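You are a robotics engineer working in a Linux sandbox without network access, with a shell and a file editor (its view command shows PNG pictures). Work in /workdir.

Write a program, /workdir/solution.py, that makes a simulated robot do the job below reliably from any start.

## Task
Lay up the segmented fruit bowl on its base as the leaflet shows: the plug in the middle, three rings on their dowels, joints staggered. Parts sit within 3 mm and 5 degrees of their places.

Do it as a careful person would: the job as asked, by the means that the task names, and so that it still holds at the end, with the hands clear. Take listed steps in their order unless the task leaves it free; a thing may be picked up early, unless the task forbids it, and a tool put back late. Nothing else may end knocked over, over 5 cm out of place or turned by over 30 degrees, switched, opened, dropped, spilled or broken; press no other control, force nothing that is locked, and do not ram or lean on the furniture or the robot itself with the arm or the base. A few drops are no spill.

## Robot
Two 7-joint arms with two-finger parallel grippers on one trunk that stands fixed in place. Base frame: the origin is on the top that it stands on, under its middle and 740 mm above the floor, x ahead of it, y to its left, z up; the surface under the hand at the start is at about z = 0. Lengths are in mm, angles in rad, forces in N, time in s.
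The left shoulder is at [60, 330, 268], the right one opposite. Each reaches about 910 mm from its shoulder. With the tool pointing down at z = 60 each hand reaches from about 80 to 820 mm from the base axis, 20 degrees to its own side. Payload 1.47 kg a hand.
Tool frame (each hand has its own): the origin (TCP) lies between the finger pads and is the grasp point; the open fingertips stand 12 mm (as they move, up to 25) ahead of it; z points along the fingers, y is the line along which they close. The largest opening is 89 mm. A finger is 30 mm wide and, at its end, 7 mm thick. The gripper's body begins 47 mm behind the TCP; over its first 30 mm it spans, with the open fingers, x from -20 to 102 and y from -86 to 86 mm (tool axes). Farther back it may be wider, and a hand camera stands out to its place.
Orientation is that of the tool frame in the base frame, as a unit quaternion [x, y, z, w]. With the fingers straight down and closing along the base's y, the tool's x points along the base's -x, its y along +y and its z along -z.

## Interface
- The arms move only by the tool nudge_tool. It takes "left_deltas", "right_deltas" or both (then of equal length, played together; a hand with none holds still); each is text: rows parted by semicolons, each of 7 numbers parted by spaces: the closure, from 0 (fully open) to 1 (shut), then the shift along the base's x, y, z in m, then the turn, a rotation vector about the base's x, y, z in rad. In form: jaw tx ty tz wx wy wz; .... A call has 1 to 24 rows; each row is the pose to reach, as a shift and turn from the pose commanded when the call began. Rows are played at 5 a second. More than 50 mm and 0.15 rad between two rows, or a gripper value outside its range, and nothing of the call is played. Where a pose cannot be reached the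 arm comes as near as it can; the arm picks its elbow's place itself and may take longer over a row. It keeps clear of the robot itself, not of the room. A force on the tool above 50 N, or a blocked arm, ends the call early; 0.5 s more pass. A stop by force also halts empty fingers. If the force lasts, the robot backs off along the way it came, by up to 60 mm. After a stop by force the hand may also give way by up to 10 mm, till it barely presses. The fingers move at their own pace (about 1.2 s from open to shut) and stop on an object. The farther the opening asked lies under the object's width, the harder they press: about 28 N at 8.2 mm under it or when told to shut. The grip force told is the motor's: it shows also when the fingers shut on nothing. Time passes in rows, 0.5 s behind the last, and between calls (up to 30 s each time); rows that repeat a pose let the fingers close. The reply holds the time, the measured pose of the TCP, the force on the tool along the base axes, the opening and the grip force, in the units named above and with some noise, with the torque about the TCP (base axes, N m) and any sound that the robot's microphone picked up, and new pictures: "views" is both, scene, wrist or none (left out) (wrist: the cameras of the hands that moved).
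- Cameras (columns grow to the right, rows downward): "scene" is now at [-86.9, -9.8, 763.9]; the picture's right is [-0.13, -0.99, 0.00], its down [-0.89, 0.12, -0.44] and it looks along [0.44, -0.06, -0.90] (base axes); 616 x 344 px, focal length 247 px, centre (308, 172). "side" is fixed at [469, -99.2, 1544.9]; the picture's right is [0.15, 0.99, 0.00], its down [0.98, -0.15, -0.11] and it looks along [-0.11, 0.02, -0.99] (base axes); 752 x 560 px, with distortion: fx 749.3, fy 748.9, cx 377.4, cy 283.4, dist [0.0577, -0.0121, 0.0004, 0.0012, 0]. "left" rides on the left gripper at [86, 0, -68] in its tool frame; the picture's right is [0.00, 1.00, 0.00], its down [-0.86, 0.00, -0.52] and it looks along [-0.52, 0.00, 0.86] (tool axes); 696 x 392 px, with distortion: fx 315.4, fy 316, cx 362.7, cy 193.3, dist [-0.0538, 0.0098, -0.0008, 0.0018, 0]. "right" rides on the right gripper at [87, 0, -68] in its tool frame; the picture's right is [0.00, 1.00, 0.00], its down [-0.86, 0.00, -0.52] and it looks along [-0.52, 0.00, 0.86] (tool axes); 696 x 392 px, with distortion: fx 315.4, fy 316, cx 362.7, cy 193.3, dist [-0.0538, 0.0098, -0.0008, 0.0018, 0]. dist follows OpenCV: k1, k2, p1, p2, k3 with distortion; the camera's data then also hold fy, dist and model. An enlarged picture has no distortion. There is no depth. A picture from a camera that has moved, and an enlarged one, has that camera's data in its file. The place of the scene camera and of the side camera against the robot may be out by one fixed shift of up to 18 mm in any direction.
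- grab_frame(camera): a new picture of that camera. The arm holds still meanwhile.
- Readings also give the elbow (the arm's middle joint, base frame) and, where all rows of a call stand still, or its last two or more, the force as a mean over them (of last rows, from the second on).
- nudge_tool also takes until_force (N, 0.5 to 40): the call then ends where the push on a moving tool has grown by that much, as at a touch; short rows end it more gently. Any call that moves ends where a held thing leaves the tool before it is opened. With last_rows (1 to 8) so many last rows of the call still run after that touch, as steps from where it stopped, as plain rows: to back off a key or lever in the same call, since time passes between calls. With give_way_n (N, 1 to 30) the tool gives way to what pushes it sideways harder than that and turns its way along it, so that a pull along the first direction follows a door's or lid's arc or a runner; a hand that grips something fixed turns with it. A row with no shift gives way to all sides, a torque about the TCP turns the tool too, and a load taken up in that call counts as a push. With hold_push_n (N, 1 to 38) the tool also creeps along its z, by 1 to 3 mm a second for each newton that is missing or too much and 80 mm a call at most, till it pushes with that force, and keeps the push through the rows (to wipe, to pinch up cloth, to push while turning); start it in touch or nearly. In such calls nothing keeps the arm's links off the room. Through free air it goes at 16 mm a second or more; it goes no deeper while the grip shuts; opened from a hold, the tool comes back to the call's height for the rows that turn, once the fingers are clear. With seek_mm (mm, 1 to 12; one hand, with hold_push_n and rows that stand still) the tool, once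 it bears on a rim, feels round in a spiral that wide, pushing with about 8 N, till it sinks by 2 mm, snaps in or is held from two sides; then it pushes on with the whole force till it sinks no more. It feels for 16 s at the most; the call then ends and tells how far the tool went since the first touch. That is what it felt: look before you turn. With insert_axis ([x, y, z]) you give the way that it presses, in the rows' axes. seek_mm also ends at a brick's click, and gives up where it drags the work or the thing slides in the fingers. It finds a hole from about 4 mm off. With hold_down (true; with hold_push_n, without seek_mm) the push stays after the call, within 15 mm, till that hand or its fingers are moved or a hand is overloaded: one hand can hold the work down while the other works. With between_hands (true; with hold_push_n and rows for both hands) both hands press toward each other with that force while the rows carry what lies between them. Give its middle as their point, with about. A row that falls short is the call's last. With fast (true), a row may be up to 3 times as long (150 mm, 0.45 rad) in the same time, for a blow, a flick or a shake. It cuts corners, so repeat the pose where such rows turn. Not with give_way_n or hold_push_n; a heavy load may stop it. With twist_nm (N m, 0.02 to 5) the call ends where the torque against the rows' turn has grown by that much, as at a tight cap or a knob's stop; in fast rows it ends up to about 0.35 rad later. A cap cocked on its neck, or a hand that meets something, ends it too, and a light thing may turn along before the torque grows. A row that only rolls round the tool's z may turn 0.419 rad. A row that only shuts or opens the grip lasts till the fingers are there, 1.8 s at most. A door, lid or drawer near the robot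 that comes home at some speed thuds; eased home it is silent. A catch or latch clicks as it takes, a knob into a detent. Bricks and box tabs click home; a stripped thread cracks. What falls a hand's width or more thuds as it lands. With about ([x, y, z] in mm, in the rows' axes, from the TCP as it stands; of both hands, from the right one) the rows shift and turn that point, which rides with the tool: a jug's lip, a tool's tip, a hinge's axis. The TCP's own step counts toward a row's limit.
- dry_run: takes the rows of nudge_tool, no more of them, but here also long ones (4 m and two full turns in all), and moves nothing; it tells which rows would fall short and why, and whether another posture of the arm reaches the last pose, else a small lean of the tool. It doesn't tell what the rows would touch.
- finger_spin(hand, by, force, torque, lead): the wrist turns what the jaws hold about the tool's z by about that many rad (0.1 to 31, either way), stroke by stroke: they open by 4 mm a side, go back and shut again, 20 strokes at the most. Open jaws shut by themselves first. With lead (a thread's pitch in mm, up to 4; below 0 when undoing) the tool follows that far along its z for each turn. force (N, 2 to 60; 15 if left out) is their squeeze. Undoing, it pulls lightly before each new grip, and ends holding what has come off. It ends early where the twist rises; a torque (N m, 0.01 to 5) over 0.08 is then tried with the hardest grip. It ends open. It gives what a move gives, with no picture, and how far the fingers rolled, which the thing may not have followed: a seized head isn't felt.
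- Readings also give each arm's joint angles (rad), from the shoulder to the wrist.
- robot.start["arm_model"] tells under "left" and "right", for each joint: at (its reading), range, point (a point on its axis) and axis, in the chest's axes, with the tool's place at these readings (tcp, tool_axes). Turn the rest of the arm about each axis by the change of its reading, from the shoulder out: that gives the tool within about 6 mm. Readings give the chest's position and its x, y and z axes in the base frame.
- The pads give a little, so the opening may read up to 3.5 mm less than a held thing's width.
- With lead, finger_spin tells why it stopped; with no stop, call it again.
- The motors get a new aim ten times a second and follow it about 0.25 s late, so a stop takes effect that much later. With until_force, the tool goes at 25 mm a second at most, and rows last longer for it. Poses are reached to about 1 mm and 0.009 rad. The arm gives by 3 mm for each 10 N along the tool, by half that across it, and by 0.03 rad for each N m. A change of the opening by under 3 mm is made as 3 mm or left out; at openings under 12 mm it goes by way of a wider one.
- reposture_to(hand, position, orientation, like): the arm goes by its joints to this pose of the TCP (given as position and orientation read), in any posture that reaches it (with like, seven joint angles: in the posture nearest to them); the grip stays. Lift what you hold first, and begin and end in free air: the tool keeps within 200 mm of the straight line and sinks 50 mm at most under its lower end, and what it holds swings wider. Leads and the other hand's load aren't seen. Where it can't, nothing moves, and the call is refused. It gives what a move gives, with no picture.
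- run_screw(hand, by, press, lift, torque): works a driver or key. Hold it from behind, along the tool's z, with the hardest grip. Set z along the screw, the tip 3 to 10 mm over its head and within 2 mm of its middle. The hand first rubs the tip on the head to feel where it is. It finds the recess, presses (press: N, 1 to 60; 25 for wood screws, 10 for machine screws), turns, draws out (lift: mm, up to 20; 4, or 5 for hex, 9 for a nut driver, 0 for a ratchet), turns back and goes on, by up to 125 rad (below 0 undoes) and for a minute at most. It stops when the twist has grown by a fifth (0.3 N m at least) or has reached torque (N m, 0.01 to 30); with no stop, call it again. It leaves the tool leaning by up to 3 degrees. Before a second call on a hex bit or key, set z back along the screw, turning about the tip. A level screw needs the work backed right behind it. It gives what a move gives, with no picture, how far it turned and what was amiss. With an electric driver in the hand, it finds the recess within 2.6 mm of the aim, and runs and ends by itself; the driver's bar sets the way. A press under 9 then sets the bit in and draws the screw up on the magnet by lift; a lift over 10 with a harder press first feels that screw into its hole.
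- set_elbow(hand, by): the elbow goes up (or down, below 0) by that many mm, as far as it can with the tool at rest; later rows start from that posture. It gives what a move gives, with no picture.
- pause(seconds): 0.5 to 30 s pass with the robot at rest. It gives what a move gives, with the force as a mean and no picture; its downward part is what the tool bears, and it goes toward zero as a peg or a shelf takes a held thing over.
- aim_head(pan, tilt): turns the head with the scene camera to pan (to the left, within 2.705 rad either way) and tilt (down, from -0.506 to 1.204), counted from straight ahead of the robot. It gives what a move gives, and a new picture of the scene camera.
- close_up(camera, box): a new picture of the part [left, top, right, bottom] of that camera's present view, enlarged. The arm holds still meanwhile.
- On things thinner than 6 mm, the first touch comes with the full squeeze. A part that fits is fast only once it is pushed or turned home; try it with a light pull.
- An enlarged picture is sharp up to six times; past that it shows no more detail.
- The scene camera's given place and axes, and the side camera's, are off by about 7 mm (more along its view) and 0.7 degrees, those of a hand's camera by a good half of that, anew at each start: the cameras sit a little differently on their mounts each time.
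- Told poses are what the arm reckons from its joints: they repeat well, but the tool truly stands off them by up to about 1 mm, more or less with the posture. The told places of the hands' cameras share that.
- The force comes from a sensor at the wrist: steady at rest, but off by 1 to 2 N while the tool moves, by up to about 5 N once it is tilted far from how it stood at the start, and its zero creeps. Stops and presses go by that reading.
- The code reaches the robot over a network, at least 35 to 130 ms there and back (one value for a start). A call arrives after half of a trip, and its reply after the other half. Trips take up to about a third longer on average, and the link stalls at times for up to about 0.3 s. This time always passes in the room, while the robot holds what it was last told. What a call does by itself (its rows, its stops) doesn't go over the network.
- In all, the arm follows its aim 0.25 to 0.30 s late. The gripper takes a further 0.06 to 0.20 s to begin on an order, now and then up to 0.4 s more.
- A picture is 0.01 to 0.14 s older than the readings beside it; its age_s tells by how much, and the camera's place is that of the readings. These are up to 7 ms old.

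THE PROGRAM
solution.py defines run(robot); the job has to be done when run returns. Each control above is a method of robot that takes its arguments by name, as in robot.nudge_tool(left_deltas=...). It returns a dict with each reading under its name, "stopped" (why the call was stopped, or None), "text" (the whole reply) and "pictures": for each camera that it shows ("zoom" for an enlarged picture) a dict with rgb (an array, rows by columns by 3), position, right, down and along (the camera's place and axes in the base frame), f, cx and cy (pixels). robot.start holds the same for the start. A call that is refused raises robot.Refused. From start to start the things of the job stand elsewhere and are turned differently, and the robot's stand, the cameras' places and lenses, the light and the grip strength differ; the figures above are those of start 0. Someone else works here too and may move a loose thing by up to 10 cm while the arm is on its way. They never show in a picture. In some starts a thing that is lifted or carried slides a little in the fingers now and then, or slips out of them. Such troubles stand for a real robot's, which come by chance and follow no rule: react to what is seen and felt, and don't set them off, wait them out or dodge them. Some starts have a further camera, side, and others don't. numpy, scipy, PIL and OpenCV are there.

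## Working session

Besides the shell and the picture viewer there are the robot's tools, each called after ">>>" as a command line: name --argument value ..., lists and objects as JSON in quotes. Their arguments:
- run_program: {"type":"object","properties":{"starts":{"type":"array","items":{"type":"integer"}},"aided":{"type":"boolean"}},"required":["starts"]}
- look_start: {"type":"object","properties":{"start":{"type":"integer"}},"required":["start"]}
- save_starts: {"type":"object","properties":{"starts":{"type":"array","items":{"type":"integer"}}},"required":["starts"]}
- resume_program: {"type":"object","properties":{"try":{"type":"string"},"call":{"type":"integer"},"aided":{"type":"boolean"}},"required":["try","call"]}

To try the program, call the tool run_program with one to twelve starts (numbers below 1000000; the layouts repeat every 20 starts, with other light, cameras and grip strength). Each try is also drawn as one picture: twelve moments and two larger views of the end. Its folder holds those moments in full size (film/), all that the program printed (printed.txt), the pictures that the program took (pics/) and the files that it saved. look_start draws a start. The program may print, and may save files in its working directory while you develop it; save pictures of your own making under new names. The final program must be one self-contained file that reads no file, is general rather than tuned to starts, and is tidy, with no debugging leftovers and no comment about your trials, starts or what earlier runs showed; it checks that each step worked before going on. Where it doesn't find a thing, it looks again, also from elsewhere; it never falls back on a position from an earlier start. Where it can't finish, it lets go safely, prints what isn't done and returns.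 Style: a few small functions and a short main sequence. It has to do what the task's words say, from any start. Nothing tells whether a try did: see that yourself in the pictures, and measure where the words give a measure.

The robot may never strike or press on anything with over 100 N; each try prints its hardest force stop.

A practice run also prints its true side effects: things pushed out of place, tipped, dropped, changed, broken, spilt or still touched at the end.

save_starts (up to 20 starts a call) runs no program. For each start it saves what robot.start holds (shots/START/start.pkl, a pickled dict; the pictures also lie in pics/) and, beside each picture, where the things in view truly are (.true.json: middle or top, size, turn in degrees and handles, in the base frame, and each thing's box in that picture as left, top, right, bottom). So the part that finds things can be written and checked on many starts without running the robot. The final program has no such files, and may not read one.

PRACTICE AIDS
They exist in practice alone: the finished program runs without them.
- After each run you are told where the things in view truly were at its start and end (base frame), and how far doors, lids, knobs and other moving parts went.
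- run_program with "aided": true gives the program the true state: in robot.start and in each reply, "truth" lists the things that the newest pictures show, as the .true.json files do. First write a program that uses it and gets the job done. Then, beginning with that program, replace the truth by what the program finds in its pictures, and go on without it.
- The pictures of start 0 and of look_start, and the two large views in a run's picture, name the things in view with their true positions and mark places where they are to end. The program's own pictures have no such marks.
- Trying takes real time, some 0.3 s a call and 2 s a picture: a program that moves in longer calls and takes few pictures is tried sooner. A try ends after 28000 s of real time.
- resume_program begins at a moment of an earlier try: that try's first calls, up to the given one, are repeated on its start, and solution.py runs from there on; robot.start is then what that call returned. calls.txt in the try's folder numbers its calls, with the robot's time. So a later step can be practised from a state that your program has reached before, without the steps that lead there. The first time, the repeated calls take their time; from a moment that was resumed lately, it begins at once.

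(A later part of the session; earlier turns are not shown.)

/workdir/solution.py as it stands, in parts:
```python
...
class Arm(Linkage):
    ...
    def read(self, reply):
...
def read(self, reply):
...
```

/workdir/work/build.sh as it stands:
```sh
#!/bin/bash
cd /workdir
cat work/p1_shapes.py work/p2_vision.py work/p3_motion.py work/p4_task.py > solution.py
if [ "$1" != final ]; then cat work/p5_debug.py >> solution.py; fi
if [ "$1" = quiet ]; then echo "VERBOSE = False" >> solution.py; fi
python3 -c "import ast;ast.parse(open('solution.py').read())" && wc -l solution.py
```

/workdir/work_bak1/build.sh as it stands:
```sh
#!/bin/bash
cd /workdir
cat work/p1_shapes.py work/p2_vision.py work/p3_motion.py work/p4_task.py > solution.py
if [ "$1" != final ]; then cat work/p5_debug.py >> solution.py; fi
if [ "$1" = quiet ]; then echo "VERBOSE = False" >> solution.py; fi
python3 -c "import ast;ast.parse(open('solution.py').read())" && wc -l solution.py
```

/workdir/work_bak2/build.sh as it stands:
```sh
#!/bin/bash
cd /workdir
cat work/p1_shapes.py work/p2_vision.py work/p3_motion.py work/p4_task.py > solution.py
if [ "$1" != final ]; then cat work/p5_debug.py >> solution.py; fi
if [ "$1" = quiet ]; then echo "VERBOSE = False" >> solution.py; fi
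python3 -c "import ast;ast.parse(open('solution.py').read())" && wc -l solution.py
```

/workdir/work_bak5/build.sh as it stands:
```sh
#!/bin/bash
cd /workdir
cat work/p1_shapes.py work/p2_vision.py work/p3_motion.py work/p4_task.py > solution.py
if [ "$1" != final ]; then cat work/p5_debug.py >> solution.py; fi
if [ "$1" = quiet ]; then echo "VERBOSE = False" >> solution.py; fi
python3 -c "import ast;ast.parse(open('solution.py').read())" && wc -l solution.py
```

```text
start 83: the program ran to its end; ended at 813 s after 513 calls; force stops 0; side effects: none; picture: runs/042_start83/film.png
truly, at the start (base frame, mm): yew plug middle [289.0, -21.0, 13.0], turned 29.0 degrees; small birch segment middle [167.0, 58.0, 16.0], turned 58.0 degrees; small birch segment middle [328.0, 238.0, 16.0], turned 37.0 degrees; small birch segment middle [122.0, -188.0, 16.0], turned -137.0 degrees; small birch segment middle [457.0, -183.0, 16.0], turned -6.0 degrees; medium walnut segment middle [114.0, 208.0, 16.0], turned -128.0 degrees; medium walnut segment middle [365.0, 67.0, 16.0], turned 177.0 degrees; medium walnut segment middle [282.0, -241.0, 16.0], turned -21.0 degrees; medium walnut segment middle [455.0, -418.0, 16.0], turned 33.0 degrees; large birch segment middle [444.0, -2.0, 10.0], turned -1.0 degrees; large birch segment middle [493.0, 354.0, 10.0], turned -95.0 degrees; large birch segment middle [72.0, -442.0, 10.0], turned 105.0 degrees; large birch segment middle [273.0, -496.0, 10.0], turned -22.0 degrees; bowl leaflet middle [629.0, -87.0, 133.0], turned -91.0 degrees
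truly, at the end (base frame, mm): yew plug middle [350.0, -93.0, 55.0], turned -167.0 degrees; small birch segment middle [406.0, -93.0, 68.0], turned 0.0 degrees; small birch segment middle [294.0, -93.0, 68.0], turned 180.0 degrees; small birch segment middle [350.0, -37.0, 68.0], turned 90.0 degrees; small birch segment middle [350.0, -149.0, 68.0], turned -90.0 degrees; medium walnut segment middle [399.0, -142.0, 88.0], turned -45.0 degrees; medium walnut segment middle [399.0, -44.0, 88.0], turned 44.0 degrees; medium walnut segment middle [302.0, -44.0, 88.0], turned 135.0 degrees; medium walnut segment middle [302.0, -142.0, 88.0], turned -135.0 degrees; large birch segment middle [351.0, -12.0, 102.0], turned 90.0 degrees; large birch segment middle [270.0, -93.0, 102.0], turned 180.0 degrees; large birch segment middle [350.0, -174.0, 102.0], turned -90.0 degrees; large birch segment middle [431.0, -93.0, 102.0], turned 0.0 degrees; rack leaflet middle [322.0, 641.0, 133.0], turned 180.0 degrees
                                                                                                                                                                                                                                                                                                                                                                                                                                                                                                                                                                                                                                                                                                                                                                                                                                                                                                                                                                                                                                                                                                                                                                                                                                                                                                                                                                                                                                 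                                                                                                                                                                                                                                                                                                                                                                                                                                                                                                                                                                                                                                                                                                                                                                                                                                                                                                                                                                                                                                                                                                        
[ 813| 907] end: laid 13 picks 18 gap 19 room right 782.3

start 85: the program ran to its end; ended at 642 s after 425 calls; force stops 0; side effects: none; picture: runs/042_start85/film.png
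truly, at the start (base frame, mm): yew plug middle [175.0, 150.0, 13.0], turned 171.0 degrees; small birch segment middle [279.0, 242.0, 16.0], turned 161.0 degrees; small birch segment middle [351.0, 449.0, 16.0], turned 26.0 degrees; small birch segment middle [93.0, -189.0, 16.0], turned 54.0 degrees; small birch segment middle [386.0, -86.0, 16.0], turned -2.0 degrees; medium walnut segment middle [214.0, 441.0, 16.0], turned 140.0 degrees; medium walnut segment middle [440.0, 251.0, 16.0], turned -176.0 degrees; medium walnut segment middle [307.0, -28.0, 16.0], turned 8.0 degrees; medium walnut segment middle [596.0, -234.0, 16.0], turned 166.0 degrees; large birch segment middle [362.0, 287.0, 10.0], turned -1.0 degrees; large birch segment middle [482.0, 447.0, 10.0], turned 169.0 degrees; large birch segment middle [162.0, 33.0, 10.0], turned -139.0 degrees; large birch segment middle [350.0, -309.0, 10.0], turned -18.0 degrees; bowl leaflet middle [619.0, 136.0, 133.0], turned -90.0 degrees
truly, at the end (base frame, mm): yew plug middle [350.0, 107.0, 56.0], turned -29.0 degrees; small birch segment middle [350.0, 51.0, 68.0], turned -90.0 degrees; small birch segment middle [294.0, 107.0, 68.0], turned -180.0 degrees; small birch segment middle [350.0, 162.0, 68.0], turned 90.0 degrees; small birch segment middle [406.0, 107.0, 68.0], turned 0.0 degrees; medium walnut segment middle [399.0, 58.0, 88.0], turned -45.0 degrees; medium walnut segment middle [301.0, 155.0, 88.0], turned 135.0 degrees; medium walnut segment middle [399.0, 156.0, 88.0], turned 45.0 degrees; medium walnut segment middle [301.0, 58.0, 88.0], turned -134.0 degrees; large birch segment middle [350.0, 187.0, 102.0], turned 90.0 degrees; large birch segment middle [269.0, 106.0, 102.0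], turned -180.0 degrees; large birch segment middle [431.0, 107.0, 102.0], turned 0.0 degrees; large birch segment middle [351.0, 26.0, 102.0], turned -90.0 degrees; rack leaflet middle [322.0, 841.0, 133.0], turned 180.0 degrees
                                                                                                                                                                                                                                                                                                                                                                                                                                                                                                                                                                                                                                                                                                                                                                                                                                                                                                                                                                                                                                                                                                                                                                                                                                                                                                                                                                                                                                                                                                                                                                                                                                                                                                                                                                                                                                                                                                                                                                                                                                                                                                                                                                                                                                                         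                                                                                                                                                                                                                                                                                
[ 642| 759] end: laid 13 picks 14 gap 11 room right 579.9

start 86: the program ran to its end; ended at 608 s after 421 calls; force stops 0; side effects: none; picture: runs/042_start86/film.png
truly, at the start (base frame, mm): yew plug middle [249.0, 47.0, 13.0], turned -70.0 degrees; small birch segment middle [199.0, 431.0, 16.0], turned -76.0 degrees; small birch segment middle [344.0, 469.0, 16.0], turned 75.0 degrees; small birch segment middle [239.0, -223.0, 16.0], turned 39.0 degrees; small birch segment middle [472.0, -26.0, 16.0], turned 10.0 degrees; medium walnut segment middle [281.0, 574.0, 16.0], turned -90.0 degrees; medium walnut segment middle [209.0, 161.0, 16.0], turned -84.0 degrees; medium walnut segment middle [371.0, -47.0, 16.0], turned -10.0 degrees; medium walnut segment middle [555.0, -326.0, 16.0], turned 159.0 degrees; large birch segment middle [366.0, 302.0, 10.0], turned 9.0 degrees; large birch segment middle [449.0, 459.0, 10.0], turned 1.0 degrees; large birch segment middle [235.0, -17.0, 10.0], turned -88.0 degrees; large birch segment middle [421.0, -298.0, 10.0], turned 162.0 degrees; bowl leaflet middle [630.0, 83.0, 133.0], turned -91.0 degrees
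truly, at the end (base frame, mm): yew plug middle [350.0, 107.0, 55.0], turned 91.0 degrees; small birch segment middle [350.0, 162.0, 68.0], turned 90.0 degrees; small birch segment middle [294.0, 107.0, 68.0], turned -180.0 degrees; small birch segment middle [406.0, 106.0, 68.0], turned 0.0 degrees; small birch segment middle [350.0, 51.0, 68.0], turned -90.0 degrees; medium walnut segment middle [301.0, 155.0, 88.0], turned 135.0 degrees; medium walnut segment middle [398.0, 57.0, 88.0], turned -46.0 degrees; medium walnut segment middle [399.0, 155.0, 88.0], turned 44.0 degrees; medium walnut segment middle [301.0, 58.0, 88.0], turned -135.0 degrees; large birch segment middle [431.0, 105.0, 102.0], turned 0.0 degrees; large birch segment middle [349.0, 26.0, 102.0], turned -91.0 degrees; large birch segment middle [269.0, 107.0, 102.0], turned 180.0 degrees; large birch segment middle [351.0, 187.0, 102.0], turned 90.0 degrees; rack leaflet middle [322.0, 841.0, 133.0], turned 180.0 degrees
                                                                                                                                                                                                                                                                                                                                                                                                                                                                                                                                                                                                                                                                                                                                                                                                                                                                                                                                                                                                                                                                                                                                                                                                                                                                                                                                                                                                                                          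                                                                                                                                                                                                                                                                                                                                                                                                                                                                                                                                                                                                                                                                                                                                                                                                                                                                                                                                                                                                                                                                                               
[ 608| 746] end: laid 13 picks 15 gap 10 room right 393.4

start 87: the program ran to its end; ended at 648 s after 440 calls; force stops 0; side effects: none; picture: runs/042_start87/film.png
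truly, at the start (base frame, mm): yew plug middle [253.0, 121.0, 13.0], turned -99.0 degrees; small birch segment middle [152.0, 165.0, 16.0], turned -132.0 degrees; small birch segment middle [239.0, 592.0, 16.0], turned -111.0 degrees; small birch segment middle [274.0, -253.0, 16.0], turned -33.0 degrees; small birch segment middle [455.0, 119.0, 16.0], turned 5.0 degrees; medium walnut segment middle [257.0, 395.0, 16.0], turned -31.0 degrees; medium walnut segment middle [443.0, 276.0, 16.0], turned 0.0 degrees; medium walnut segment middle [420.0, -105.0, 16.0], turned 5.0 degrees; medium walnut segment middle [581.0, -223.0, 16.0], turned -168.0 degrees; large birch segment middle [370.0, 323.0, 10.0], turned -3.0 degrees; large birch segment middle [528.0, 465.0, 10.0], turned -125.0 degrees; large birch segment middle [237.0, -83.0, 10.0], turned -140.0 degrees; large birch segment middle [400.0, -327.0, 10.0], turned -159.0 degrees; bowl leaflet middle [617.0, 124.0, 133.0], turned -89.0 degrees
truly, at the end (base frame, mm): yew plug middle [350.0, 107.0, 55.0], turned 59.0 degrees; small birch segment middle [350.0, 163.0, 68.0], turned 90.0 degrees; small birch segment middle [350.0, 51.0, 68.0], turned -90.0 degrees; small birch segment middle [406.0, 107.0, 68.0], turned 0.0 degrees; small birch segment middle [294.0, 106.0, 68.0], turned -180.0 degrees; medium walnut segment middle [398.0, 58.0, 88.0], turned -45.0 degrees; medium walnut segment middle [301.0, 155.0, 88.0], turned 135.0 degrees; medium walnut segment middle [398.0, 156.0, 88.0], turned 45.0 degrees; medium walnut segment middle [301.0, 58.0, 88.0], turned -135.0 degrees; large birch segment middle [430.0, 107.0, 102.0], turned 0.0 degrees; large birch segment middle [350.0, 26.0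, 102.0], turned -90.0 degrees; large birch segment middle [269.0, 106.0, 102.0], turned -179.0 degrees; large birch segment middle [349.0, 187.0, 102.0], turned 90.0 degrees; rack leaflet middle [322.0, 841.0, 133.0], turned 180.0 degrees
                                                                                                                                                                                                                                                                                                                                                                                                                                                                                                                                                                                                                                                                                                                                                                                                                                                                                                                                                                                                                                                                                                                                                                                                                                                                                                                                                                                                                                                                                                                                                                                                                                                                                                                                                                                                                                                                                                                                                                                                                                                                                                                                                                                                                                                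                                                                                                                                                                                                                                                                                         
[ 648| 787] end: laid 13 picks 15 gap 12 room right 543.5

start 88: the program ran to its end; ended at 847 s after 563 calls; force stops 0; side effects: none; picture: runs/042_start88/film.png
truly, at the start (base frame, mm): yew plug middle [364.0, 203.0, 13.0], turned -142.0 degrees; small birch segment middle [218.0, 408.0, 16.0], turned -107.0 degrees; small birch segment middle [152.0, 228.0, 16.0], turned -103.0 degrees; small birch segment middle [134.0, -201.0, 16.0], turned 82.0 degrees; small birch segment middle [152.0, -20.0, 16.0], turned -71.0 degrees; medium walnut segment middle [271.0, 574.0, 16.0], turned -6.0 degrees; medium walnut segment middle [482.0, 333.0, 16.0], turned -10.0 degrees; medium walnut segment middle [555.0, -260.0, 16.0], turned 40.0 degrees; medium walnut segment middle [446.0, -258.0, 16.0], turned 0.0 degrees; large birch segment middle [367.0, 322.0, 10.0], turned -6.0 degrees; large birch segment middle [480.0, 581.0, 10.0], turned 37.0 degrees; large birch segment middle [428.0, -65.0, 10.0], turned -108.0 degrees; large birch segment middle [370.0, -272.0, 10.0], turned 4.0 degrees; bowl leaflet middle [633.0, 90.0, 133.0], turned -90.0 degrees
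truly, at the end (base frame, mm): yew plug middle [350.0, 107.0, 55.0], turned -142.0 degrees; small birch segment middle [406.0, 107.0, 68.0], turned 0.0 degrees; small birch segment middle [350.0, 163.0, 68.0], turned 91.0 degrees; small birch segment middle [350.0, 51.0, 68.0], turned -90.0 degrees; small birch segment middle [294.0, 107.0, 68.0], turned -180.0 degrees; medium walnut segment middle [302.0, 58.0, 88.0], turned -134.0 degrees; medium walnut segment middle [301.0, 156.0, 88.0], turned 135.0 degrees; medium walnut segment middle [399.0, 58.0, 88.0], turned -45.0 degrees; medium walnut segment middle [399.0, 156.0, 88.0], turned 45.0 degrees; large birch segment middle [270.0, 106.0, 102.0], turned -179.0 degrees; large birch segment middle [431.0, 107.0, 102.0], turned 0.0 degrees; large birch segment middle [350.0, 188.0, 102.0], turned 90.0 degrees; large birch segment middle [351.0, 26.0, 102.0], turned -90.0 degrees; rack leaflet middle [322.0, 841.0, 133.0], turned 180.0 degrees
                                                                                                                                                                                                                                                                                                                                                                                                                                                                                                                                                                                                                                                                                                                                                                                                                                                                                                                                                                                                                                                                                                                                                                                                                                                                                                                                                                                                                                       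                                                                                                                                                                                                                                                                                                                                                                                                                                                                                                                                                                                                                                                                                                                                                                                                                                                                                                                                                                                                                                                                                                   
[ 847| 969] end: laid 13 picks 22 gap 3 room right 387.0

start 96: the program ran to its end; ended at 662 s after 452 calls; force stops 0; side effects: none; picture: runs/042_start96/film.png
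truly, at the start (base frame, mm): yew plug middle [263.0, 241.0, 13.0], turned -164.0 degrees; small birch segment middle [141.0, 211.0, 16.0], turned 107.0 degrees; small birch segment middle [292.0, 467.0, 16.0], turned -1.0 degrees; small birch segment middle [280.0, -287.0, 16.0], turned -160.0 degrees; small birch segment middle [197.0, 41.0, 16.0], turned 47.0 degrees; medium walnut segment middle [172.0, 453.0, 16.0], turned -81.0 degrees; medium walnut segment middle [450.0, 245.0, 16.0], turned 0.0 degrees; medium walnut segment middle [385.0, -96.0, 16.0], turned 23.0 degrees; medium walnut segment middle [620.0, -225.0, 16.0], turned -179.0 degrees; large birch segment middle [360.0, 275.0, 10.0], turned -4.0 degrees; large birch segment middle [486.0, 551.0, 10.0], turned -108.0 degrees; large birch segment middle [291.0, -119.0, 10.0], turned 0.0 degrees; large birch segment middle [147.0, -130.0, 10.0], turned -175.0 degrees; bowl leaflet middle [623.0, 90.0, 133.0], turned -89.0 degrees
truly, at the end (base frame, mm): yew plug middle [350.0, 107.0, 56.0], turned -124.0 degrees; small birch segment middle [350.0, 51.0, 68.0], turned -90.0 degrees; small birch segment middle [294.0, 107.0, 68.0], turned 180.0 degrees; small birch segment middle [351.0, 163.0, 68.0], turned 90.0 degrees; small birch segment middle [406.0, 107.0, 68.0], turned 0.0 degrees; medium walnut segment middle [399.0, 58.0, 88.0], turned -45.0 degrees; medium walnut segment middle [302.0, 156.0, 88.0], turned 135.0 degrees; medium walnut segment middle [400.0, 156.0, 88.0], turned 45.0 degrees; medium walnut segment middle [302.0, 58.0, 88.0], turned -135.0 degrees; large birch segment middle [351.0, 188.0, 102.0], turned 90.0 degrees; large birch segment middle [270.0, 108.0,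 102.0], turned 180.0 degrees; large birch segment middle [351.0, 27.0, 102.0], turned -90.0 degrees; large birch segment middle [431.0, 107.0, 102.0], turned 0.0 degrees; rack leaflet middle [322.0, 841.0, 133.0], turned 180.0 degrees
                                                                                                                                                                                                                                                                                                                                                                                                                                                                                                                                                                                                                                                                                                                                                                                                                                                                                                                                                                                                                                                                                                                                                                                                                                                                                                                                                                                                                                                                                                                                                                                                                                                                                                                                                                                                                                                                                                                                                                                                                                                                                                                                                                                                                                                    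                                                                                                                                                                                                                                                                                      
[ 662| 798] end: laid 13 picks 15 gap 7 room right 601.3

start 97: the program ran to its end; ended at 765 s after 514 calls; force stops 0; side effects: none; picture: runs/042_start97/film.png
truly, at the start (base frame, mm): yew plug middle [325.0, -326.0, 13.0], turned -46.0 degrees; small birch segment middle [203.0, -86.0, 16.0], turned -15.0 degrees; small birch segment middle [420.0, 292.0, 16.0], turned -30.0 degrees; small birch segment middle [262.0, -456.0, 16.0], turned 12.0 degrees; small birch segment middle [205.0, -341.0, 16.0], turned 83.0 degrees; medium walnut segment middle [220.0, 96.0, 16.0], turned -63.0 degrees; medium walnut segment middle [451.0, -127.0, 16.0], turned 3.0 degrees; medium walnut segment middle [599.0, -529.0, 16.0], turned -18.0 degrees; medium walnut segment middle [490.0, -530.0, 16.0], turned 7.0 degrees; large birch segment middle [335.0, -52.0, 10.0], turned 3.0 degrees; large birch segment middle [599.0, 203.0, 10.0], turned -105.0 degrees; large birch segment middle [91.0, -519.0, 10.0], turned 158.0 degrees; large birch segment middle [357.0, -569.0, 10.0], turned 2.0 degrees; bowl leaflet middle [610.0, -210.0, 133.0], turned -92.0 degrees
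truly, at the end (base frame, mm): yew plug middle [350.0, -193.0, 55.0], turned 77.0 degrees; small birch segment middle [350.0, -249.0, 68.0], turned -90.0 degrees; small birch segment middle [294.0, -193.0, 68.0], turned 180.0 degrees; small birch segment middle [406.0, -193.0, 68.0], turned 0.0 degrees; small birch segment middle [350.0, -137.0, 68.0], turned 90.0 degrees; medium walnut segment middle [398.0, -144.0, 88.0], turned 45.0 degrees; medium walnut segment middle [301.0, -144.0, 88.0], turned 135.0 degrees; medium walnut segment middle [398.0, -242.0, 88.0], turned -45.0 degrees; medium walnut segment middle [300.0, -242.0, 88.0], turned -135.0 degrees; large birch segment middle [349.0, -112.0, 102.0], turned 90.0 degrees; large birch segment middle [268.0, -193.0, 102.0], turned 180.0 degrees; large birch segment middle [349.0, -274.0, 102.0], turned -90.0 degrees; large birch segment middle [430.0, -193.0, 102.0], turned 0.0 degrees; rack leaflet middle [322.0, 541.0, 133.0], turned 180.0 degrees
                                                                                                                                                                                                                                                                                                                                                                                                                                                                                                                                                                                                                                                                                                                                                                                                                                                                                                                                                                                                                                                                                                                                                                                                                                                                                                                                                                                                                          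                                                                                                                                                                                                                                                                                                                                                                                                                                                                                                                                                                                                                                                                                                                                                                                                                                                                                                                                                                                                                                                                                                                
[ 765| 890] end: laid 13 picks 18 gap 10 room right 64.5
```

```bash
cd /workdir; for d in runs/042*; do echo "$(basename $d): $(grep -v '^\[' $d/printed.txt | grep -v '^ *$' | cut -c1-45 | sort | uniq -c | tr -s ' ' | tr '\n' ';') meet $(grep -c MEET $d/printed.txt)"; done
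work/build.sh final; cp solution.py work_bak5/; cp work/p[1-5]_*.py work_bak5/; md5sum solution.py; awk 'length>120' solution.py | wc -l; grep -n "open(\|pickle\|truth\|_log\|start 7\|trial" solution.py | head
python3 - <<'E'
import ast,re
s=open('/workdir/solution.py').read();t=ast.parse(s)
names=[n.name for n in ast.walk(t) if isinstance(n,(ast.FunctionDef,ast.ClassDef))]+[x.id for n in t.body if isinstance(n,ast.Assign) for g in n.targets for x in ast.walk(g) if isinstance(x,ast.Name)]
print('unused',[n for n in names if len(re.findall(r'\b'+n+r'\b',s))<2 and not n.startswith('__')])
print('longest',max((n.end_lineno-n.lineno+1,n.name) for n in ast.walk(t) if isinstance(n,ast.FunctionDef)))
E
df -h /workdir | tail -1
```

```text
042_start78:  2 a medium part slipped out of the left hand; 1 a medium part slipped out of the right hand; meet 0
042_start79:  1 a large part slipped out of the left hand; 1 a medium part is not where it was; 1 a medium part slipped out of the left hand; 1 a medium part slipped out of the right hand; 1 a small part slipped out of the left hand; meet 1
042_start80:  1 a medium part slipped out of the left hand; 1 a plug part is not where it was; meet 0
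042_start81:  meet 0
042_start82:  1 a large part slipped out of the left hand; 1 a medium part slipped out of the right hand; meet 0
042_start83:  meet 0
042_start85:  meet 0
042_start86:  1 a small part is not where it was; meet 0
042_start87:  1 a plug part is not where it was; meet 0
042_start88:  1 a large part slipped out of the right hand; 1 a medium part is not where it was; 2 a medium part slipped out of the left hand; 1 a small part slipped out of the left hand; 2 something lies on a place that looked free; meet 0
042_start96:  1 a small part was not gripped; meet 0
042_start97:  1 a medium part slipped out of the left hand; 1 a small part is not where it was; meet 0
1581 solution.py
c98807f3cedf568190f93f6b38abb32d  solution.py
0
unused []
longest (28, 'grips')
/dev/vda        252G  5.6G   76G   7% /
```

```bash
cd /workdir; grep -B3 -A1 "something lies" runs/042_start88/printed.txt | sed 's/  */ /g' | cut -c1-150
```

```text
[ 138| 211] LAY small [218. 403.] left phi 16 lean 15 w 38 open 52 pull 0 cost 2.5 roll 0 veto 0 1.8s
[ 179| 246] no choice [('small', array([ 133., -195.])), ('small', array([149., 222.]))] True 0.5s
[ 179| 252] FETCH small [ 133. -195.] left phi -7 lean 30 w 38 open 52 pull 0 cost 3.0 roll 0 veto 0 5.3s
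something lies on a place that looked free
something lies on a place that looked free
[ 228| 299] released at 12.8
```

>>> run_program --starts '[89,90,91,93,94,95,98,99,100,104,112,116]'

```text
start 89: the program ran to its end; ended at 789 s after 504 calls; force stops 0; side effects: none; picture: runs/043_start89/film.png
truly, at the start (base frame, mm): yew plug middle [168.0, 97.0, 13.0], turned -1.0 degrees; small birch segment middle [463.0, 73.0, 16.0], turned -10.0 degrees; small birch segment middle [296.0, 414.0, 16.0], turned 18.0 degrees; small birch segment middle [214.0, -307.0, 16.0], turned 86.0 degrees; small birch segment middle [476.0, -189.0, 16.0], turned 11.0 degrees; medium walnut segment middle [280.0, 228.0, 16.0], turned -179.0 degrees; medium walnut segment middle [60.0, 192.0, 16.0], turned -173.0 degrees; medium walnut segment middle [322.0, -118.0, 16.0], turned 100.0 degrees; medium walnut segment middle [426.0, -347.0, 16.0], turned -100.0 degrees; large birch segment middle [362.0, 212.0, 10.0], turned 0.0 degrees; large birch segment middle [457.0, 252.0, 10.0], turned -7.0 degrees; large birch segment middle [134.0, -154.0, 10.0], turned 139.0 degrees; large birch segment middle [351.0, -486.0, 10.0], turned -168.0 degrees; bowl leaflet middle [629.0, 7.0, 133.0], turned -90.0 degrees
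truly, at the end (base frame, mm): yew plug middle [350.0, 7.0, 55.0], turned 124.0 degrees; small birch segment middle [350.0, -49.0, 68.0], turned -90.0 degrees; small birch segment middle [294.0, 7.0, 68.0], turned -180.0 degrees; small birch segment middle [350.0, 63.0, 68.0], turned 90.0 degrees; small birch segment middle [406.0, 7.0, 68.0], turned 0.0 degrees; medium walnut segment middle [302.0, 56.0, 88.0], turned 135.0 degrees; medium walnut segment middle [399.0, -41.0, 88.0], turned -45.0 degrees; medium walnut segment middle [302.0, -42.0, 88.0], turned -135.0 degrees; medium walnut segment middle [399.0, 56.0, 88.0], turned 45.0 degrees; large birch segment middle [270.0, 7.0, 102.0], turned -180.0 degrees; large birch segment middle [351.0, -73.0, 102.0], turned -89.0 degrees; large birch segment middle [431.0, 7.0, 102.0], turned 0.0 degrees; large birch segment middle [351.0, 88.0, 102.0], turned 90.0 degrees; rack leaflet middle [322.0, 741.0, 133.0], turned 180.0 degrees
a small part slipped out of the left hand
a large part slipped out of the left hand
a large part slipped out of the left hand

start 90: the program ran to its end; ended at 564 s after 388 calls; force stops 0; side effects: none; picture: runs/043_start90/film.png
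truly, at the start (base frame, mm): yew plug middle [147.0, 95.0, 13.0], turned 168.0 degrees; small birch segment middle [231.0, 197.0, 16.0], turned -152.0 degrees; small birch segment middle [337.0, 491.0, 16.0], turned 1.0 degrees; small birch segment middle [191.0, 22.0, 16.0], turned -85.0 degrees; small birch segment middle [510.0, -175.0, 16.0], turned 105.0 degrees; medium walnut segment middle [262.0, 408.0, 16.0], turned -177.0 degrees; medium walnut segment middle [445.0, 315.0, 16.0], turned 2.0 degrees; medium walnut segment middle [387.0, -44.0, 16.0], turned -166.0 degrees; medium walnut segment middle [547.0, -296.0, 16.0], turned -120.0 degrees; large birch segment middle [353.0, 316.0, 10.0], turned -8.0 degrees; large birch segment middle [549.0, 469.0, 10.0], turned -109.0 degrees; large birch segment middle [228.0, -148.0, 10.0], turned 98.0 degrees; large birch segment middle [314.0, -293.0, 10.0], turned 143.0 degrees; bowl leaflet middle [602.0, 170.0, 133.0], turned -87.0 degrees
truly, at the end (base frame, mm): yew plug middle [350.0, 107.0, 55.0], turned -33.0 degrees; small birch segment middle [350.0, 51.0, 68.0], turned -90.0 degrees; small birch segment middle [294.0, 107.0, 68.0], turned 180.0 degrees; small birch segment middle [406.0, 107.0, 68.0], turned 0.0 degrees; small birch segment middle [350.0, 163.0, 68.0], turned 90.0 degrees; medium walnut segment middle [398.0, 58.0, 88.0], turned -45.0 degrees; medium walnut segment middle [301.0, 157.0, 88.0], turned 135.0 degrees; medium walnut segment middle [301.0, 59.0, 88.0], turned -136.0 degrees; medium walnut segment middle [399.0, 156.0, 88.0], turned 45.0 degrees; large birch segment middle [349.0, 26.0, 102.0], turned -91.0 degrees; large birch segment middle [431.0, 107.0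, 102.0], turned 0.0 degrees; large birch segment middle [269.0, 108.0, 102.0], turned 180.0 degrees; large birch segment middle [350.0, 188.0, 102.0], turned 89.0 degrees; bowl leaflet middle [602.0, 170.0, 133.0], turned -87.0 degrees; rack leaflet middle [322.0, 841.0, 133.0], turned 180.0 degrees

start 91: the program ran to its end; ended at 718 s after 460 calls; force stops 0; side effects: none; picture: runs/043_start91/film.png
truly, at the start (base frame, mm): yew plug middle [445.0, 220.0, 13.0], turned 135.0 degrees; small birch segment middle [201.0, 217.0, 16.0], turned -39.0 degrees; small birch segment middle [469.0, 507.0, 16.0], turned -27.0 degrees; small birch segment middle [273.0, -347.0, 16.0], turned -168.0 degrees; small birch segment middle [448.0, -147.0, 16.0], turned 18.0 degrees; medium walnut segment middle [175.0, 587.0, 16.0], turned -49.0 degrees; medium walnut segment middle [355.0, 295.0, 16.0], turned 8.0 degrees; medium walnut segment middle [327.0, 14.0, 16.0], turned -88.0 degrees; medium walnut segment middle [128.0, -183.0, 16.0], turned 21.0 degrees; large birch segment middle [195.0, 400.0, 10.0], turned 179.0 degrees; large birch segment middle [454.0, 338.0, 10.0], turned 175.0 degrees; large birch segment middle [154.0, 59.0, 10.0], turned -55.0 degrees; large birch segment middle [332.0, -123.0, 10.0], turned 11.0 degrees; bowl leaflet middle [621.0, 154.0, 133.0], turned -89.0 degrees
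truly, at the end (base frame, mm): yew plug middle [350.0, 107.0, 55.0], turned 135.0 degrees; small birch segment middle [350.0, 51.0, 68.0], turned -90.0 degrees; small birch segment middle [294.0, 106.0, 68.0], turned -180.0 degrees; small birch segment middle [350.0, 163.0, 68.0], turned 90.0 degrees; small birch segment middle [406.0, 107.0, 68.0], turned 0.0 degrees; medium walnut segment middle [399.0, 58.0, 88.0], turned -44.0 degrees; medium walnut segment middle [301.0, 155.0, 88.0], turned 136.0 degrees; medium walnut segment middle [301.0, 57.0, 88.0], turned -135.0 degrees; medium walnut segment middle [398.0, 156.0, 88.0], turned 45.0 degrees; large birch segment middle [350.0, 25.0, 102.0], turned -89.0 degrees; large birch segment middle [269.0, 106.0, 102.0], turned -180.0 degrees; large birch segment middle [349.0, 187.0, 102.0], turned 90.0 degrees; large birch segment middle [430.0, 107.0, 102.0], turned 0.0 degrees; rack leaflet middle [322.0, 841.0, 133.0], turned 180.0 degrees
a medium part slipped out of the left hand

start 93: the program ran to its end; ended at 603 s after 422 calls; force stops 0; side effects: none; picture: runs/043_start93/film.png
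truly, at the start (base frame, mm): yew plug middle [459.0, 83.0, 13.0], turned 53.0 degrees; small birch segment middle [234.0, 287.0, 16.0], turned -37.0 degrees; small birch segment middle [324.0, 514.0, 16.0], turned 171.0 degrees; small birch segment middle [261.0, -335.0, 16.0], turned 160.0 degrees; small birch segment middle [550.0, -244.0, 16.0], turned 165.0 degrees; medium walnut segment middle [189.0, 421.0, 16.0], turned 103.0 degrees; medium walnut segment middle [417.0, 259.0, 16.0], turned -22.0 degrees; medium walnut segment middle [107.0, 54.0, 16.0], turned -172.0 degrees; medium walnut segment middle [379.0, -62.0, 16.0], turned 54.0 degrees; large birch segment middle [168.0, 542.0, 10.0], turned -114.0 degrees; large birch segment middle [491.0, 454.0, 10.0], turned 134.0 degrees; large birch segment middle [222.0, -184.0, 10.0], turned -94.0 degrees; large birch segment middle [418.0, -240.0, 10.0], turned 30.0 degrees; bowl leaflet middle [619.0, 80.0, 133.0], turned -87.0 degrees
truly, at the end (base frame, mm): yew plug middle [350.0, 107.0, 55.0], turned 96.0 degrees; small birch segment middle [350.0, 51.0, 68.0], turned -90.0 degrees; small birch segment middle [294.0, 107.0, 68.0], turned 180.0 degrees; small birch segment middle [350.0, 163.0, 68.0], turned 90.0 degrees; small birch segment middle [406.0, 107.0, 68.0], turned 0.0 degrees; medium walnut segment middle [300.0, 59.0, 88.0], turned -135.0 degrees; medium walnut segment middle [301.0, 156.0, 88.0], turned 134.0 degrees; medium walnut segment middle [398.0, 58.0, 88.0], turned -45.0 degrees; medium walnut segment middle [399.0, 156.0, 88.0], turned 44.0 degrees; large birch segment middle [351.0, 188.0, 102.0], turned 89.0 degrees; large birch segment middle [269.0, 108.0, 102.0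], turned 179.0 degrees; large birch segment middle [349.0, 27.0, 102.0], turned -90.0 degrees; large birch segment middle [430.0, 106.0, 102.0], turned -1.0 degrees; rack leaflet middle [322.0, 841.0, 133.0], turned 180.0 degrees
a plug part is not where it was

start 94: the program ran to its end; ended at 681 s after 461 calls; force stops 0; side effects: none; picture: runs/043_start94/film.png
truly, at the start (base frame, mm): yew plug middle [216.0, 316.0, 13.0], turned -171.0 degrees; small birch segment middle [236.0, 231.0, 16.0], turned -102.0 degrees; small birch segment middle [296.0, 576.0, 16.0], turned -148.0 degrees; small birch segment middle [205.0, 11.0, 16.0], turned -170.0 degrees; small birch segment middle [507.0, -114.0, 16.0], turned 147.0 degrees; medium walnut segment middle [181.0, 465.0, 16.0], turned -13.0 degrees; medium walnut segment middle [431.0, 239.0, 16.0], turned 169.0 degrees; medium walnut segment middle [335.0, 0.0, 16.0], turned -105.0 degrees; medium walnut segment middle [519.0, -304.0, 16.0], turned -32.0 degrees; large birch segment middle [372.0, 368.0, 10.0], turned -96.0 degrees; large birch segment middle [539.0, 521.0, 10.0], turned 72.0 degrees; large birch segment middle [233.0, -215.0, 10.0], turned 120.0 degrees; large birch segment middle [383.0, -281.0, 10.0], turned 1.0 degrees; bowl leaflet middle [607.0, 198.0, 133.0], turned -87.0 degrees
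truly, at the end (base frame, mm): yew plug middle [350.0, 107.0, 55.0], turned 87.0 degrees; small birch segment middle [350.0, 163.0, 68.0], turned 90.0 degrees; small birch segment middle [294.0, 107.0, 68.0], turned -180.0 degrees; small birch segment middle [406.0, 107.0, 68.0], turned 0.0 degrees; small birch segment middle [350.0, 51.0, 68.0], turned -90.0 degrees; medium walnut segment middle [301.0, 156.0, 88.0], turned 136.0 degrees; medium walnut segment middle [399.0, 156.0, 88.0], turned 45.0 degrees; medium walnut segment middle [399.0, 58.0, 88.0], turned -44.0 degrees; medium walnut segment middle [301.0, 58.0, 88.0], turned -135.0 degrees; large birch segment middle [269.0, 107.0, 102.0], turned -180.0 degrees; large birch segment middle [350.0, 26.0, 102.0], turned -90.0 degrees; large birch segment middle [350.0, 188.0, 102.0], turned 90.0 degrees; large birch segment middle [431.0, 107.0, 102.0], turned 0.0 degrees; bowl leaflet middle [607.0, 198.0, 133.0], turned -87.0 degrees; rack leaflet middle [322.0, 841.0, 133.0], turned 180.0 degrees
a medium part slipped out of the left hand

start 95: the program ran to its end; ended at 648 s after 434 calls; force stops 0; side effects: none; picture: runs/043_start95/film.png
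truly, at the start (base frame, mm): yew plug middle [263.0, 370.0, 13.0], turned 4.0 degrees; small birch segment middle [258.0, 33.0, 16.0], turned -179.0 degrees; small birch segment middle [326.0, 522.0, 16.0], turned 165.0 degrees; small birch segment middle [202.0, -253.0, 16.0], turned -78.0 degrees; small birch segment middle [412.0, -102.0, 16.0], turned 176.0 degrees; medium walnut segment middle [188.0, 518.0, 16.0], turned -99.0 degrees; medium walnut segment middle [457.0, 249.0, 16.0], turned 8.0 degrees; medium walnut segment middle [143.0, 0.0, 16.0], turned -79.0 degrees; medium walnut segment middle [566.0, -246.0, 16.0], turned -172.0 degrees; large birch segment middle [351.0, 336.0, 10.0], turned 20.0 degrees; large birch segment middle [584.0, 457.0, 10.0], turned 171.0 degrees; large birch segment middle [210.0, -136.0, 10.0], turned -78.0 degrees; large birch segment middle [394.0, -287.0, 10.0], turned 10.0 degrees; bowl leaflet middle [619.0, 85.0, 133.0], turned -90.0 degrees
truly, at the end (base frame, mm): yew plug middle [350.0, 107.0, 55.0], turned 133.0 degrees; small birch segment middle [350.0, 163.0, 68.0], turned 90.0 degrees; small birch segment middle [294.0, 107.0, 68.0], turned 180.0 degrees; small birch segment middle [350.0, 51.0, 68.0], turned -90.0 degrees; small birch segment middle [406.0, 107.0, 68.0], turned 0.0 degrees; medium walnut segment middle [399.0, 58.0, 88.0], turned -46.0 degrees; medium walnut segment middle [301.0, 156.0, 88.0], turned 134.0 degrees; medium walnut segment middle [301.0, 59.0, 88.0], turned -135.0 degrees; medium walnut segment middle [399.0, 155.0, 88.0], turned 45.0 degrees; large birch segment middle [269.0, 107.0, 102.0], turned 180.0 degrees; large birch segment middle [351.0, 187.0, 102.0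], turned 90.0 degrees; large birch segment middle [350.0, 27.0, 102.0], turned -91.0 degrees; large birch segment middle [431.0, 106.0, 102.0], turned 0.0 degrees; rack leaflet middle [322.0, 841.0, 133.0], turned 180.0 degrees

start 98: the program ran to its end; ended at 600 s after 403 calls; force stops 0; side effects: none; picture: runs/043_start98/film.png
truly, at the start (base frame, mm): yew plug middle [465.0, 129.0, 13.0], turned 51.0 degrees; small birch segment middle [212.0, 209.0, 16.0], turned -130.0 degrees; small birch segment middle [389.0, 522.0, 16.0], turned 22.0 degrees; small birch segment middle [206.0, -243.0, 16.0], turned -82.0 degrees; small birch segment middle [267.0, -95.0, 16.0], turned 171.0 degrees; medium walnut segment middle [261.0, 477.0, 16.0], turned 31.0 degrees; medium walnut segment middle [460.0, 342.0, 16.0], turned 4.0 degrees; medium walnut segment middle [371.0, -75.0, 16.0], turned 6.0 degrees; medium walnut segment middle [509.0, -299.0, 16.0], turned -74.0 degrees; large birch segment middle [382.0, 294.0, 10.0], turned 1.0 degrees; large birch segment middle [528.0, 471.0, 10.0], turned 79.0 degrees; large birch segment middle [138.0, -47.0, 10.0], turned 0.0 degrees; large birch segment middle [360.0, -284.0, 10.0], turned -18.0 degrees; bowl leaflet middle [629.0, 105.0, 133.0], turned -90.0 degrees
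truly, at the end (base frame, mm): yew plug middle [351.0, 107.0, 56.0], turned 91.0 degrees; small birch segment middle [406.0, 107.0, 68.0], turned 0.0 degrees; small birch segment middle [294.0, 107.0, 68.0], turned -180.0 degrees; small birch segment middle [350.0, 163.0, 68.0], turned 90.0 degrees; small birch segment middle [350.0, 51.0, 68.0], turned -90.0 degrees; medium walnut segment middle [400.0, 58.0, 88.0], turned -45.0 degrees; medium walnut segment middle [301.0, 155.0, 88.0], turned 135.0 degrees; medium walnut segment middle [399.0, 156.0, 88.0], turned 45.0 degrees; medium walnut segment middle [302.0, 58.0, 88.0], turned -134.0 degrees; large birch segment middle [270.0, 106.0, 102.0], turned 180.0 degrees; large birch segment middle [350.0, 187.0, 102.0], turned 91.0 degrees; large birch segment middle [432.0, 107.0, 102.0], turned 0.0 degrees; large birch segment middle [351.0, 27.0, 102.0], turned -90.0 degrees; rack leaflet middle [322.0, 841.0, 133.0], turned 180.0 degrees

start 99: the program ran to its end; ended at 640 s after 427 calls; force stops 0; side effects: none; picture: runs/043_start99/film.png
truly, at the start (base frame, mm): yew plug middle [260.0, 16.0, 13.0], turned 14.0 degrees; small birch segment middle [197.0, 384.0, 16.0], turned 135.0 degrees; small birch segment middle [390.0, 520.0, 16.0], turned 84.0 degrees; small birch segment middle [119.0, -207.0, 16.0], turned 2.0 degrees; small birch segment middle [462.0, -102.0, 16.0], turned 31.0 degrees; medium walnut segment middle [211.0, 506.0, 16.0], turned 107.0 degrees; medium walnut segment middle [471.0, 278.0, 16.0], turned -1.0 degrees; medium walnut segment middle [592.0, -209.0, 16.0], turned 23.0 degrees; medium walnut segment middle [256.0, -49.0, 16.0],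 turned 89.0 degrees; large birch segment middle [360.0, 342.0, 10.0], turned 176.0 degrees; large birch segment middle [570.0, 442.0, 10.0], turned 6.0 degrees; large birch segment middle [151.0, 97.0, 10.0], turned -106.0 degrees; large birch segment middle [384.0, -260.0, 10.0], turned 35.0 degrees; bowl leaflet middle [629.0, 107.0, 133.0], turned -90.0 degrees
truly, at the end (base frame, mm): yew plug middle [350.0, 107.0, 55.0], turned 95.0 degrees; small birch segment middle [350.0, 51.0, 68.0], turned -90.0 degrees; small birch segment middle [294.0, 107.0, 68.0], turned -180.0 degrees; small birch segment middle [350.0, 163.0, 68.0], turned 91.0 degrees; small birch segment middle [406.0, 107.0, 68.0], turned 0.0 degrees; medium walnut segment middle [399.0, 59.0, 88.0], turned -45.0 degrees; medium walnut segment middle [301.0, 59.0, 88.0], turned -134.0 degrees; medium walnut segment middle [399.0, 156.0, 88.0], turned 45.0 degrees; medium walnut segment middle [301.0, 155.0, 88.0], turned 135.0 degrees; large birch segment middle [269.0, 107.0, 102.0], turned 180.0 degrees; large birch segment middle [350.0, 27.0, 102.0], turned -90.0 degrees; large birch segment middle [350.0, 187.0, 102.0], turned 90.0 degrees; large birch segment middle [431.0, 107.0, 102.0], turned 1.0 degrees; rack leaflet middle [322.0, 841.0, 133.0], turned 180.0 degrees

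start 100: the program ran to its end; ended at 774 s after 501 calls; force stops 0; side effects: none; picture: runs/043_start100/film.png
truly, at the start (base frame, mm): yew plug middle [212.0, -213.0, 13.0], turned -13.0 degrees; small birch segment middle [213.0, 23.0, 16.0], turned -59.0 degrees; small birch segment middle [272.0, 319.0, 16.0], turned -22.0 degrees; small birch segment middle [211.0, -404.0, 16.0], turned 179.0 degrees; small birch segment middle [552.0, -357.0, 16.0], turned 79.0 degrees; medium walnut segment middle [204.0, 180.0, 16.0], turned -117.0 degrees; medium walnut segment middle [449.0, -62.0, 16.0], turned 172.0 degrees; medium walnut segment middle [426.0, -226.0, 16.0], turned 120.0 degrees; medium walnut segment middle [558.0, -482.0, 16.0], turned 168.0 degrees; large birch segment middle [587.0, 196.0, 10.0], turned -110.0 degrees; large birch segment middle [493.0, 383.0, 10.0], turned -88.0 degrees; large birch segment middle [52.0, -179.0, 10.0], turned 23.0 degrees; large birch segment middle [397.0, -442.0, 10.0], turned 177.0 degrees; bowl leaflet middle [629.0, -93.0, 133.0], turned -90.0 degrees
truly, at the end (base frame, mm): yew plug middle [350.0, -93.0, 55.0], turned -13.0 degrees; small birch segment middle [406.0, -93.0, 68.0], turned 0.0 degrees; small birch segment middle [350.0, -37.0, 68.0], turned 90.0 degrees; small birch segment middle [350.0, -148.0, 68.0], turned -90.0 degrees; small birch segment middle [294.0, -93.0, 68.0], turned 179.0 degrees; medium walnut segment middle [301.0, -141.0, 88.0], turned -135.0 degrees; medium walnut segment middle [302.0, -43.0, 88.0], turned 134.0 degrees; medium walnut segment middle [399.0, -142.0, 88.0], turned -45.0 degrees; medium walnut segment middle [400.0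, -44.0, 88.0], turned 45.0 degrees; large birch segment middle [351.0, -11.0, 102.0], turned 90.0 degrees; large birch segment middle [269.0, -92.0, 102.0], turned 179.0 degrees; large birch segment middle [350.0, -174.0, 102.0], turned -90.0 degrees; large birch segment middle [431.0, -93.0, 102.0], turned 0.0 degrees; rack leaflet middle [322.0, 641.0, 133.0], turned 180.0 degrees
a medium part is not where it was
a medium part was not gripped

start 104: the program ran to its end; ended at 753 s after 489 calls; force stops 0; side effects: none; picture: runs/043_start104/film.png
truly, at the start (base frame, mm): yew plug middle [193.0, 127.0, 13.0], turned -116.0 degrees; small birch segment middle [69.0, 194.0, 16.0], turned 121.0 degrees; small birch segment middle [332.0, 359.0, 16.0], turned -13.0 degrees; small birch segment middle [201.0, -327.0, 16.0], turned 21.0 degrees; small birch segment middle [420.0, -10.0, 16.0], turned 14.0 degrees; medium walnut segment middle [181.0, 450.0, 16.0], turned 70.0 degrees; medium walnut segment middle [421.0, 196.0, 16.0], turned 12.0 degrees; medium walnut segment middle [86.0, -149.0, 16.0], turned 115.0 degrees; medium walnut segment middle [525.0, -319.0, 16.0], turned -91.0 degrees; large birch segment middle [310.0, 197.0, 10.0], turned -15.0 degrees; large birch segment middle [480.0, 403.0, 10.0], turned 135.0 degrees; large birch segment middle [243.0, -97.0, 10.0], turned -177.0 degrees; large birch segment middle [316.0, -345.0, 10.0], turned -7.0 degrees; bowl leaflet middle [577.0, 47.0, 133.0], turned -91.0 degrees
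truly, at the end (base frame, mm): yew plug middle [300.0, 58.0, 56.0], turned 44.0 degrees; small birch segment middle [300.0, 113.0, 68.0], turned 90.0 degrees; small birch segment middle [244.0, 57.0, 68.0], turned 180.0 degrees; small birch segment middle [300.0, 1.0, 68.0], turned -90.0 degrees; small birch segment middle [356.0, 57.0, 68.0], turned 0.0 degrees; medium walnut segment middle [348.0, 8.0, 88.0], turned -45.0 degrees; medium walnut segment middle [251.0, 107.0, 88.0], turned 135.0 degrees; medium walnut segment middle [250.0, 9.0, 88.0], turned -135.0 degrees; medium walnut segment middle [349.0, 106.0, 88.0], turned 44.0 degrees; large birch segment middle [381.0, 57.0, 102.0], turned 0.0 degrees; large birch segment middle [219.0, 58.0, 102.0], turned 179.0 degrees; large birch segment middle [300.0, 139.0, 102.0], turned 90.0 degrees; large birch segment middle [299.0, -23.0, 102.0], turned -91.0 degrees
a small part is not where it was

start 112: the program ran to its end; ended at 710 s after 495 calls; force stops 0; side effects: none; picture: runs/043_start112/film.png
truly, at the start (base frame, mm): yew plug middle [204.0, -130.0, 13.0], turned -122.0 degrees; small birch segment middle [33.0, -147.0, 16.0], turned 159.0 degrees; small birch segment middle [278.0, 238.0, 16.0], turned 15.0 degrees; small birch segment middle [182.0, -490.0, 16.0], turned 151.0 degrees; small birch segment middle [389.0, -352.0, 16.0], turned 15.0 degrees; medium walnut segment middle [83.0, 197.0, 16.0], turned -85.0 degrees; medium walnut segment middle [390.0, -25.0, 16.0], turned -18.0 degrees; medium walnut segment middle [303.0, -333.0, 16.0], turned -5.0 degrees; medium walnut segment middle [472.0, -603.0, 16.0], turned 55.0 degrees; large birch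 segment middle [238.0, 75.0, 10.0], turned 144.0 degrees; large birch segment middle [461.0, 212.0, 10.0], turned 67.0 degrees; large birch segment middle [175.0, -315.0, 10.0], turned -4.0 degrees; large birch segment middle [298.0, -506.0, 10.0], turned -4.0 degrees; bowl leaflet middle [558.0, -251.0, 133.0], turned -92.0 degrees
truly, at the end (base frame, mm): yew plug middle [300.0, -144.0, 56.0], turned -82.0 degrees; small birch segment middle [300.0, -87.0, 68.0], turned 90.0 degrees; small birch segment middle [244.0, -143.0, 68.0], turned 180.0 degrees; small birch segment middle [300.0, -199.0, 68.0], turned -90.0 degrees; small birch segment middle [356.0, -143.0, 68.0], turned 0.0 degrees; medium walnut segment middle [251.0, -94.0, 88.0], turned 134.0 degrees; medium walnut segment middle [349.0, -192.0, 88.0], turned -45.0 degrees; medium walnut segment middle [349.0, -95.0, 88.0], turned 45.0 degrees; medium walnut segment middle [251.0, -191.0, 88.0], turned -135.0 degrees; large birch segment middle [381.0, -143.0, 102.0], turned 0.0 degrees; large birch segment middle [300.0, -223.0, 102.0], turned -90.0 degrees; large birch segment middle [219.0, -142.0, 102.0], turned 180.0 degrees; large birch segment middle [300.0, -63.0, 102.0], turned 90.0 degrees; bowl leaflet middle [558.0, -251.0, 133.0], turned -92.0 degrees
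the left arm was stopped on its way

start 116: the program ran to its end; ended at 582 s after 395 calls; force stops 0; side effects: none; picture: runs/043_start116/film.png
truly, at the start (base frame, mm): yew plug middle [263.0, 241.0, 13.0], turned -164.0 degrees; small birch segment middle [141.0, 211.0, 16.0], turned 107.0 degrees; small birch segment middle [292.0, 467.0, 16.0], turned -1.0 degrees; small birch segment middle [280.0, -287.0, 16.0], turned -160.0 degrees; small birch segment middle [197.0, 41.0, 16.0], turned 47.0 degrees; medium walnut segment middle [172.0, 453.0, 16.0], turned -81.0 degrees; medium walnut segment middle [450.0, 245.0, 16.0], turned 0.0 degrees; medium walnut segment middle [385.0, -96.0, 16.0], turned 23.0 degrees; medium walnut segment middle [620.0, -225.0, 16.0], turned -179.0 degrees; large birch segment middle [360.0, 275.0, 10.0], turned -4.0 degrees; large birch segment middle [486.0, 551.0, 10.0], turned -108.0 degrees; large birch segment middle [291.0, -119.0, 10.0], turned 0.0 degrees; large birch segment middle [147.0, -130.0, 10.0], turned -175.0 degrees; bowl leaflet middle [623.0, 90.0, 133.0], turned -89.0 degrees
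truly, at the end (base frame, mm): yew plug middle [350.0, 107.0, 55.0], turned -123.0 degrees; small birch segment middle [350.0, 51.0, 68.0], turned -90.0 degrees; small birch segment middle [294.0, 106.0, 68.0], turned -180.0 degrees; small birch segment middle [350.0, 163.0, 68.0], turned 91.0 degrees; small birch segment middle [406.0, 107.0, 68.0], turned 1.0 degrees; medium walnut segment middle [400.0, 58.0, 88.0], turned -44.0 degrees; medium walnut segment middle [301.0, 155.0, 88.0], turned 135.0 degrees; medium walnut segment middle [398.0, 156.0, 88.0], turned 45.0 degrees; medium walnut segment middle [302.0, 57.0, 88.0], turned -134.0 degrees; large birch segment middle [350.0, 187.0, 102.0], turned 91.0 degrees; large birch segment middle [269.0, 106.0, 102.0], turned -179.0 degrees; large birch segment middle [352.0, 26.0, 102.0], turned -90.0 degrees; large birch segment middle [431.0, 107.0, 102.0], turned 1.0 degrees; rack leaflet middle [322.0, 841.0, 133.0], turned 180.0 degrees
```

```bash
cd /workdir; md5sum solution.py runs/043_start112/solution.py work_bak5/solution.py; cat runs/043_*/printed.txt | sort | uniq -c; grep -l slipped runs/043_*/printed.txt | wc -l; python3 -c "
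import cv2
im=cv2.imread('runs/043_start112/film.png');cv2.imwrite('work/a.png',cv2.resize(im,None,fx=0.75,fy=0.75,interpolation=cv2.INTER_AREA))"
```

```text
c98807f3cedf568190f93f6b38abb32d  solution.py
c98807f3cedf568190f93f6b38abb32d  runs/043_start112/solution.py
c98807f3cedf568190f93f6b38abb32d  work_bak5/solution.py
      2 a large part slipped out of the left hand
      1 a medium part is not where it was
      2 a medium part slipped out of the left hand
      1 a medium part was not gripped
      1 a plug part is not where it was
      1 a small part is not where it was
      1 a small part slipped out of the left hand
      1 the left arm was stopped on its way
3
```

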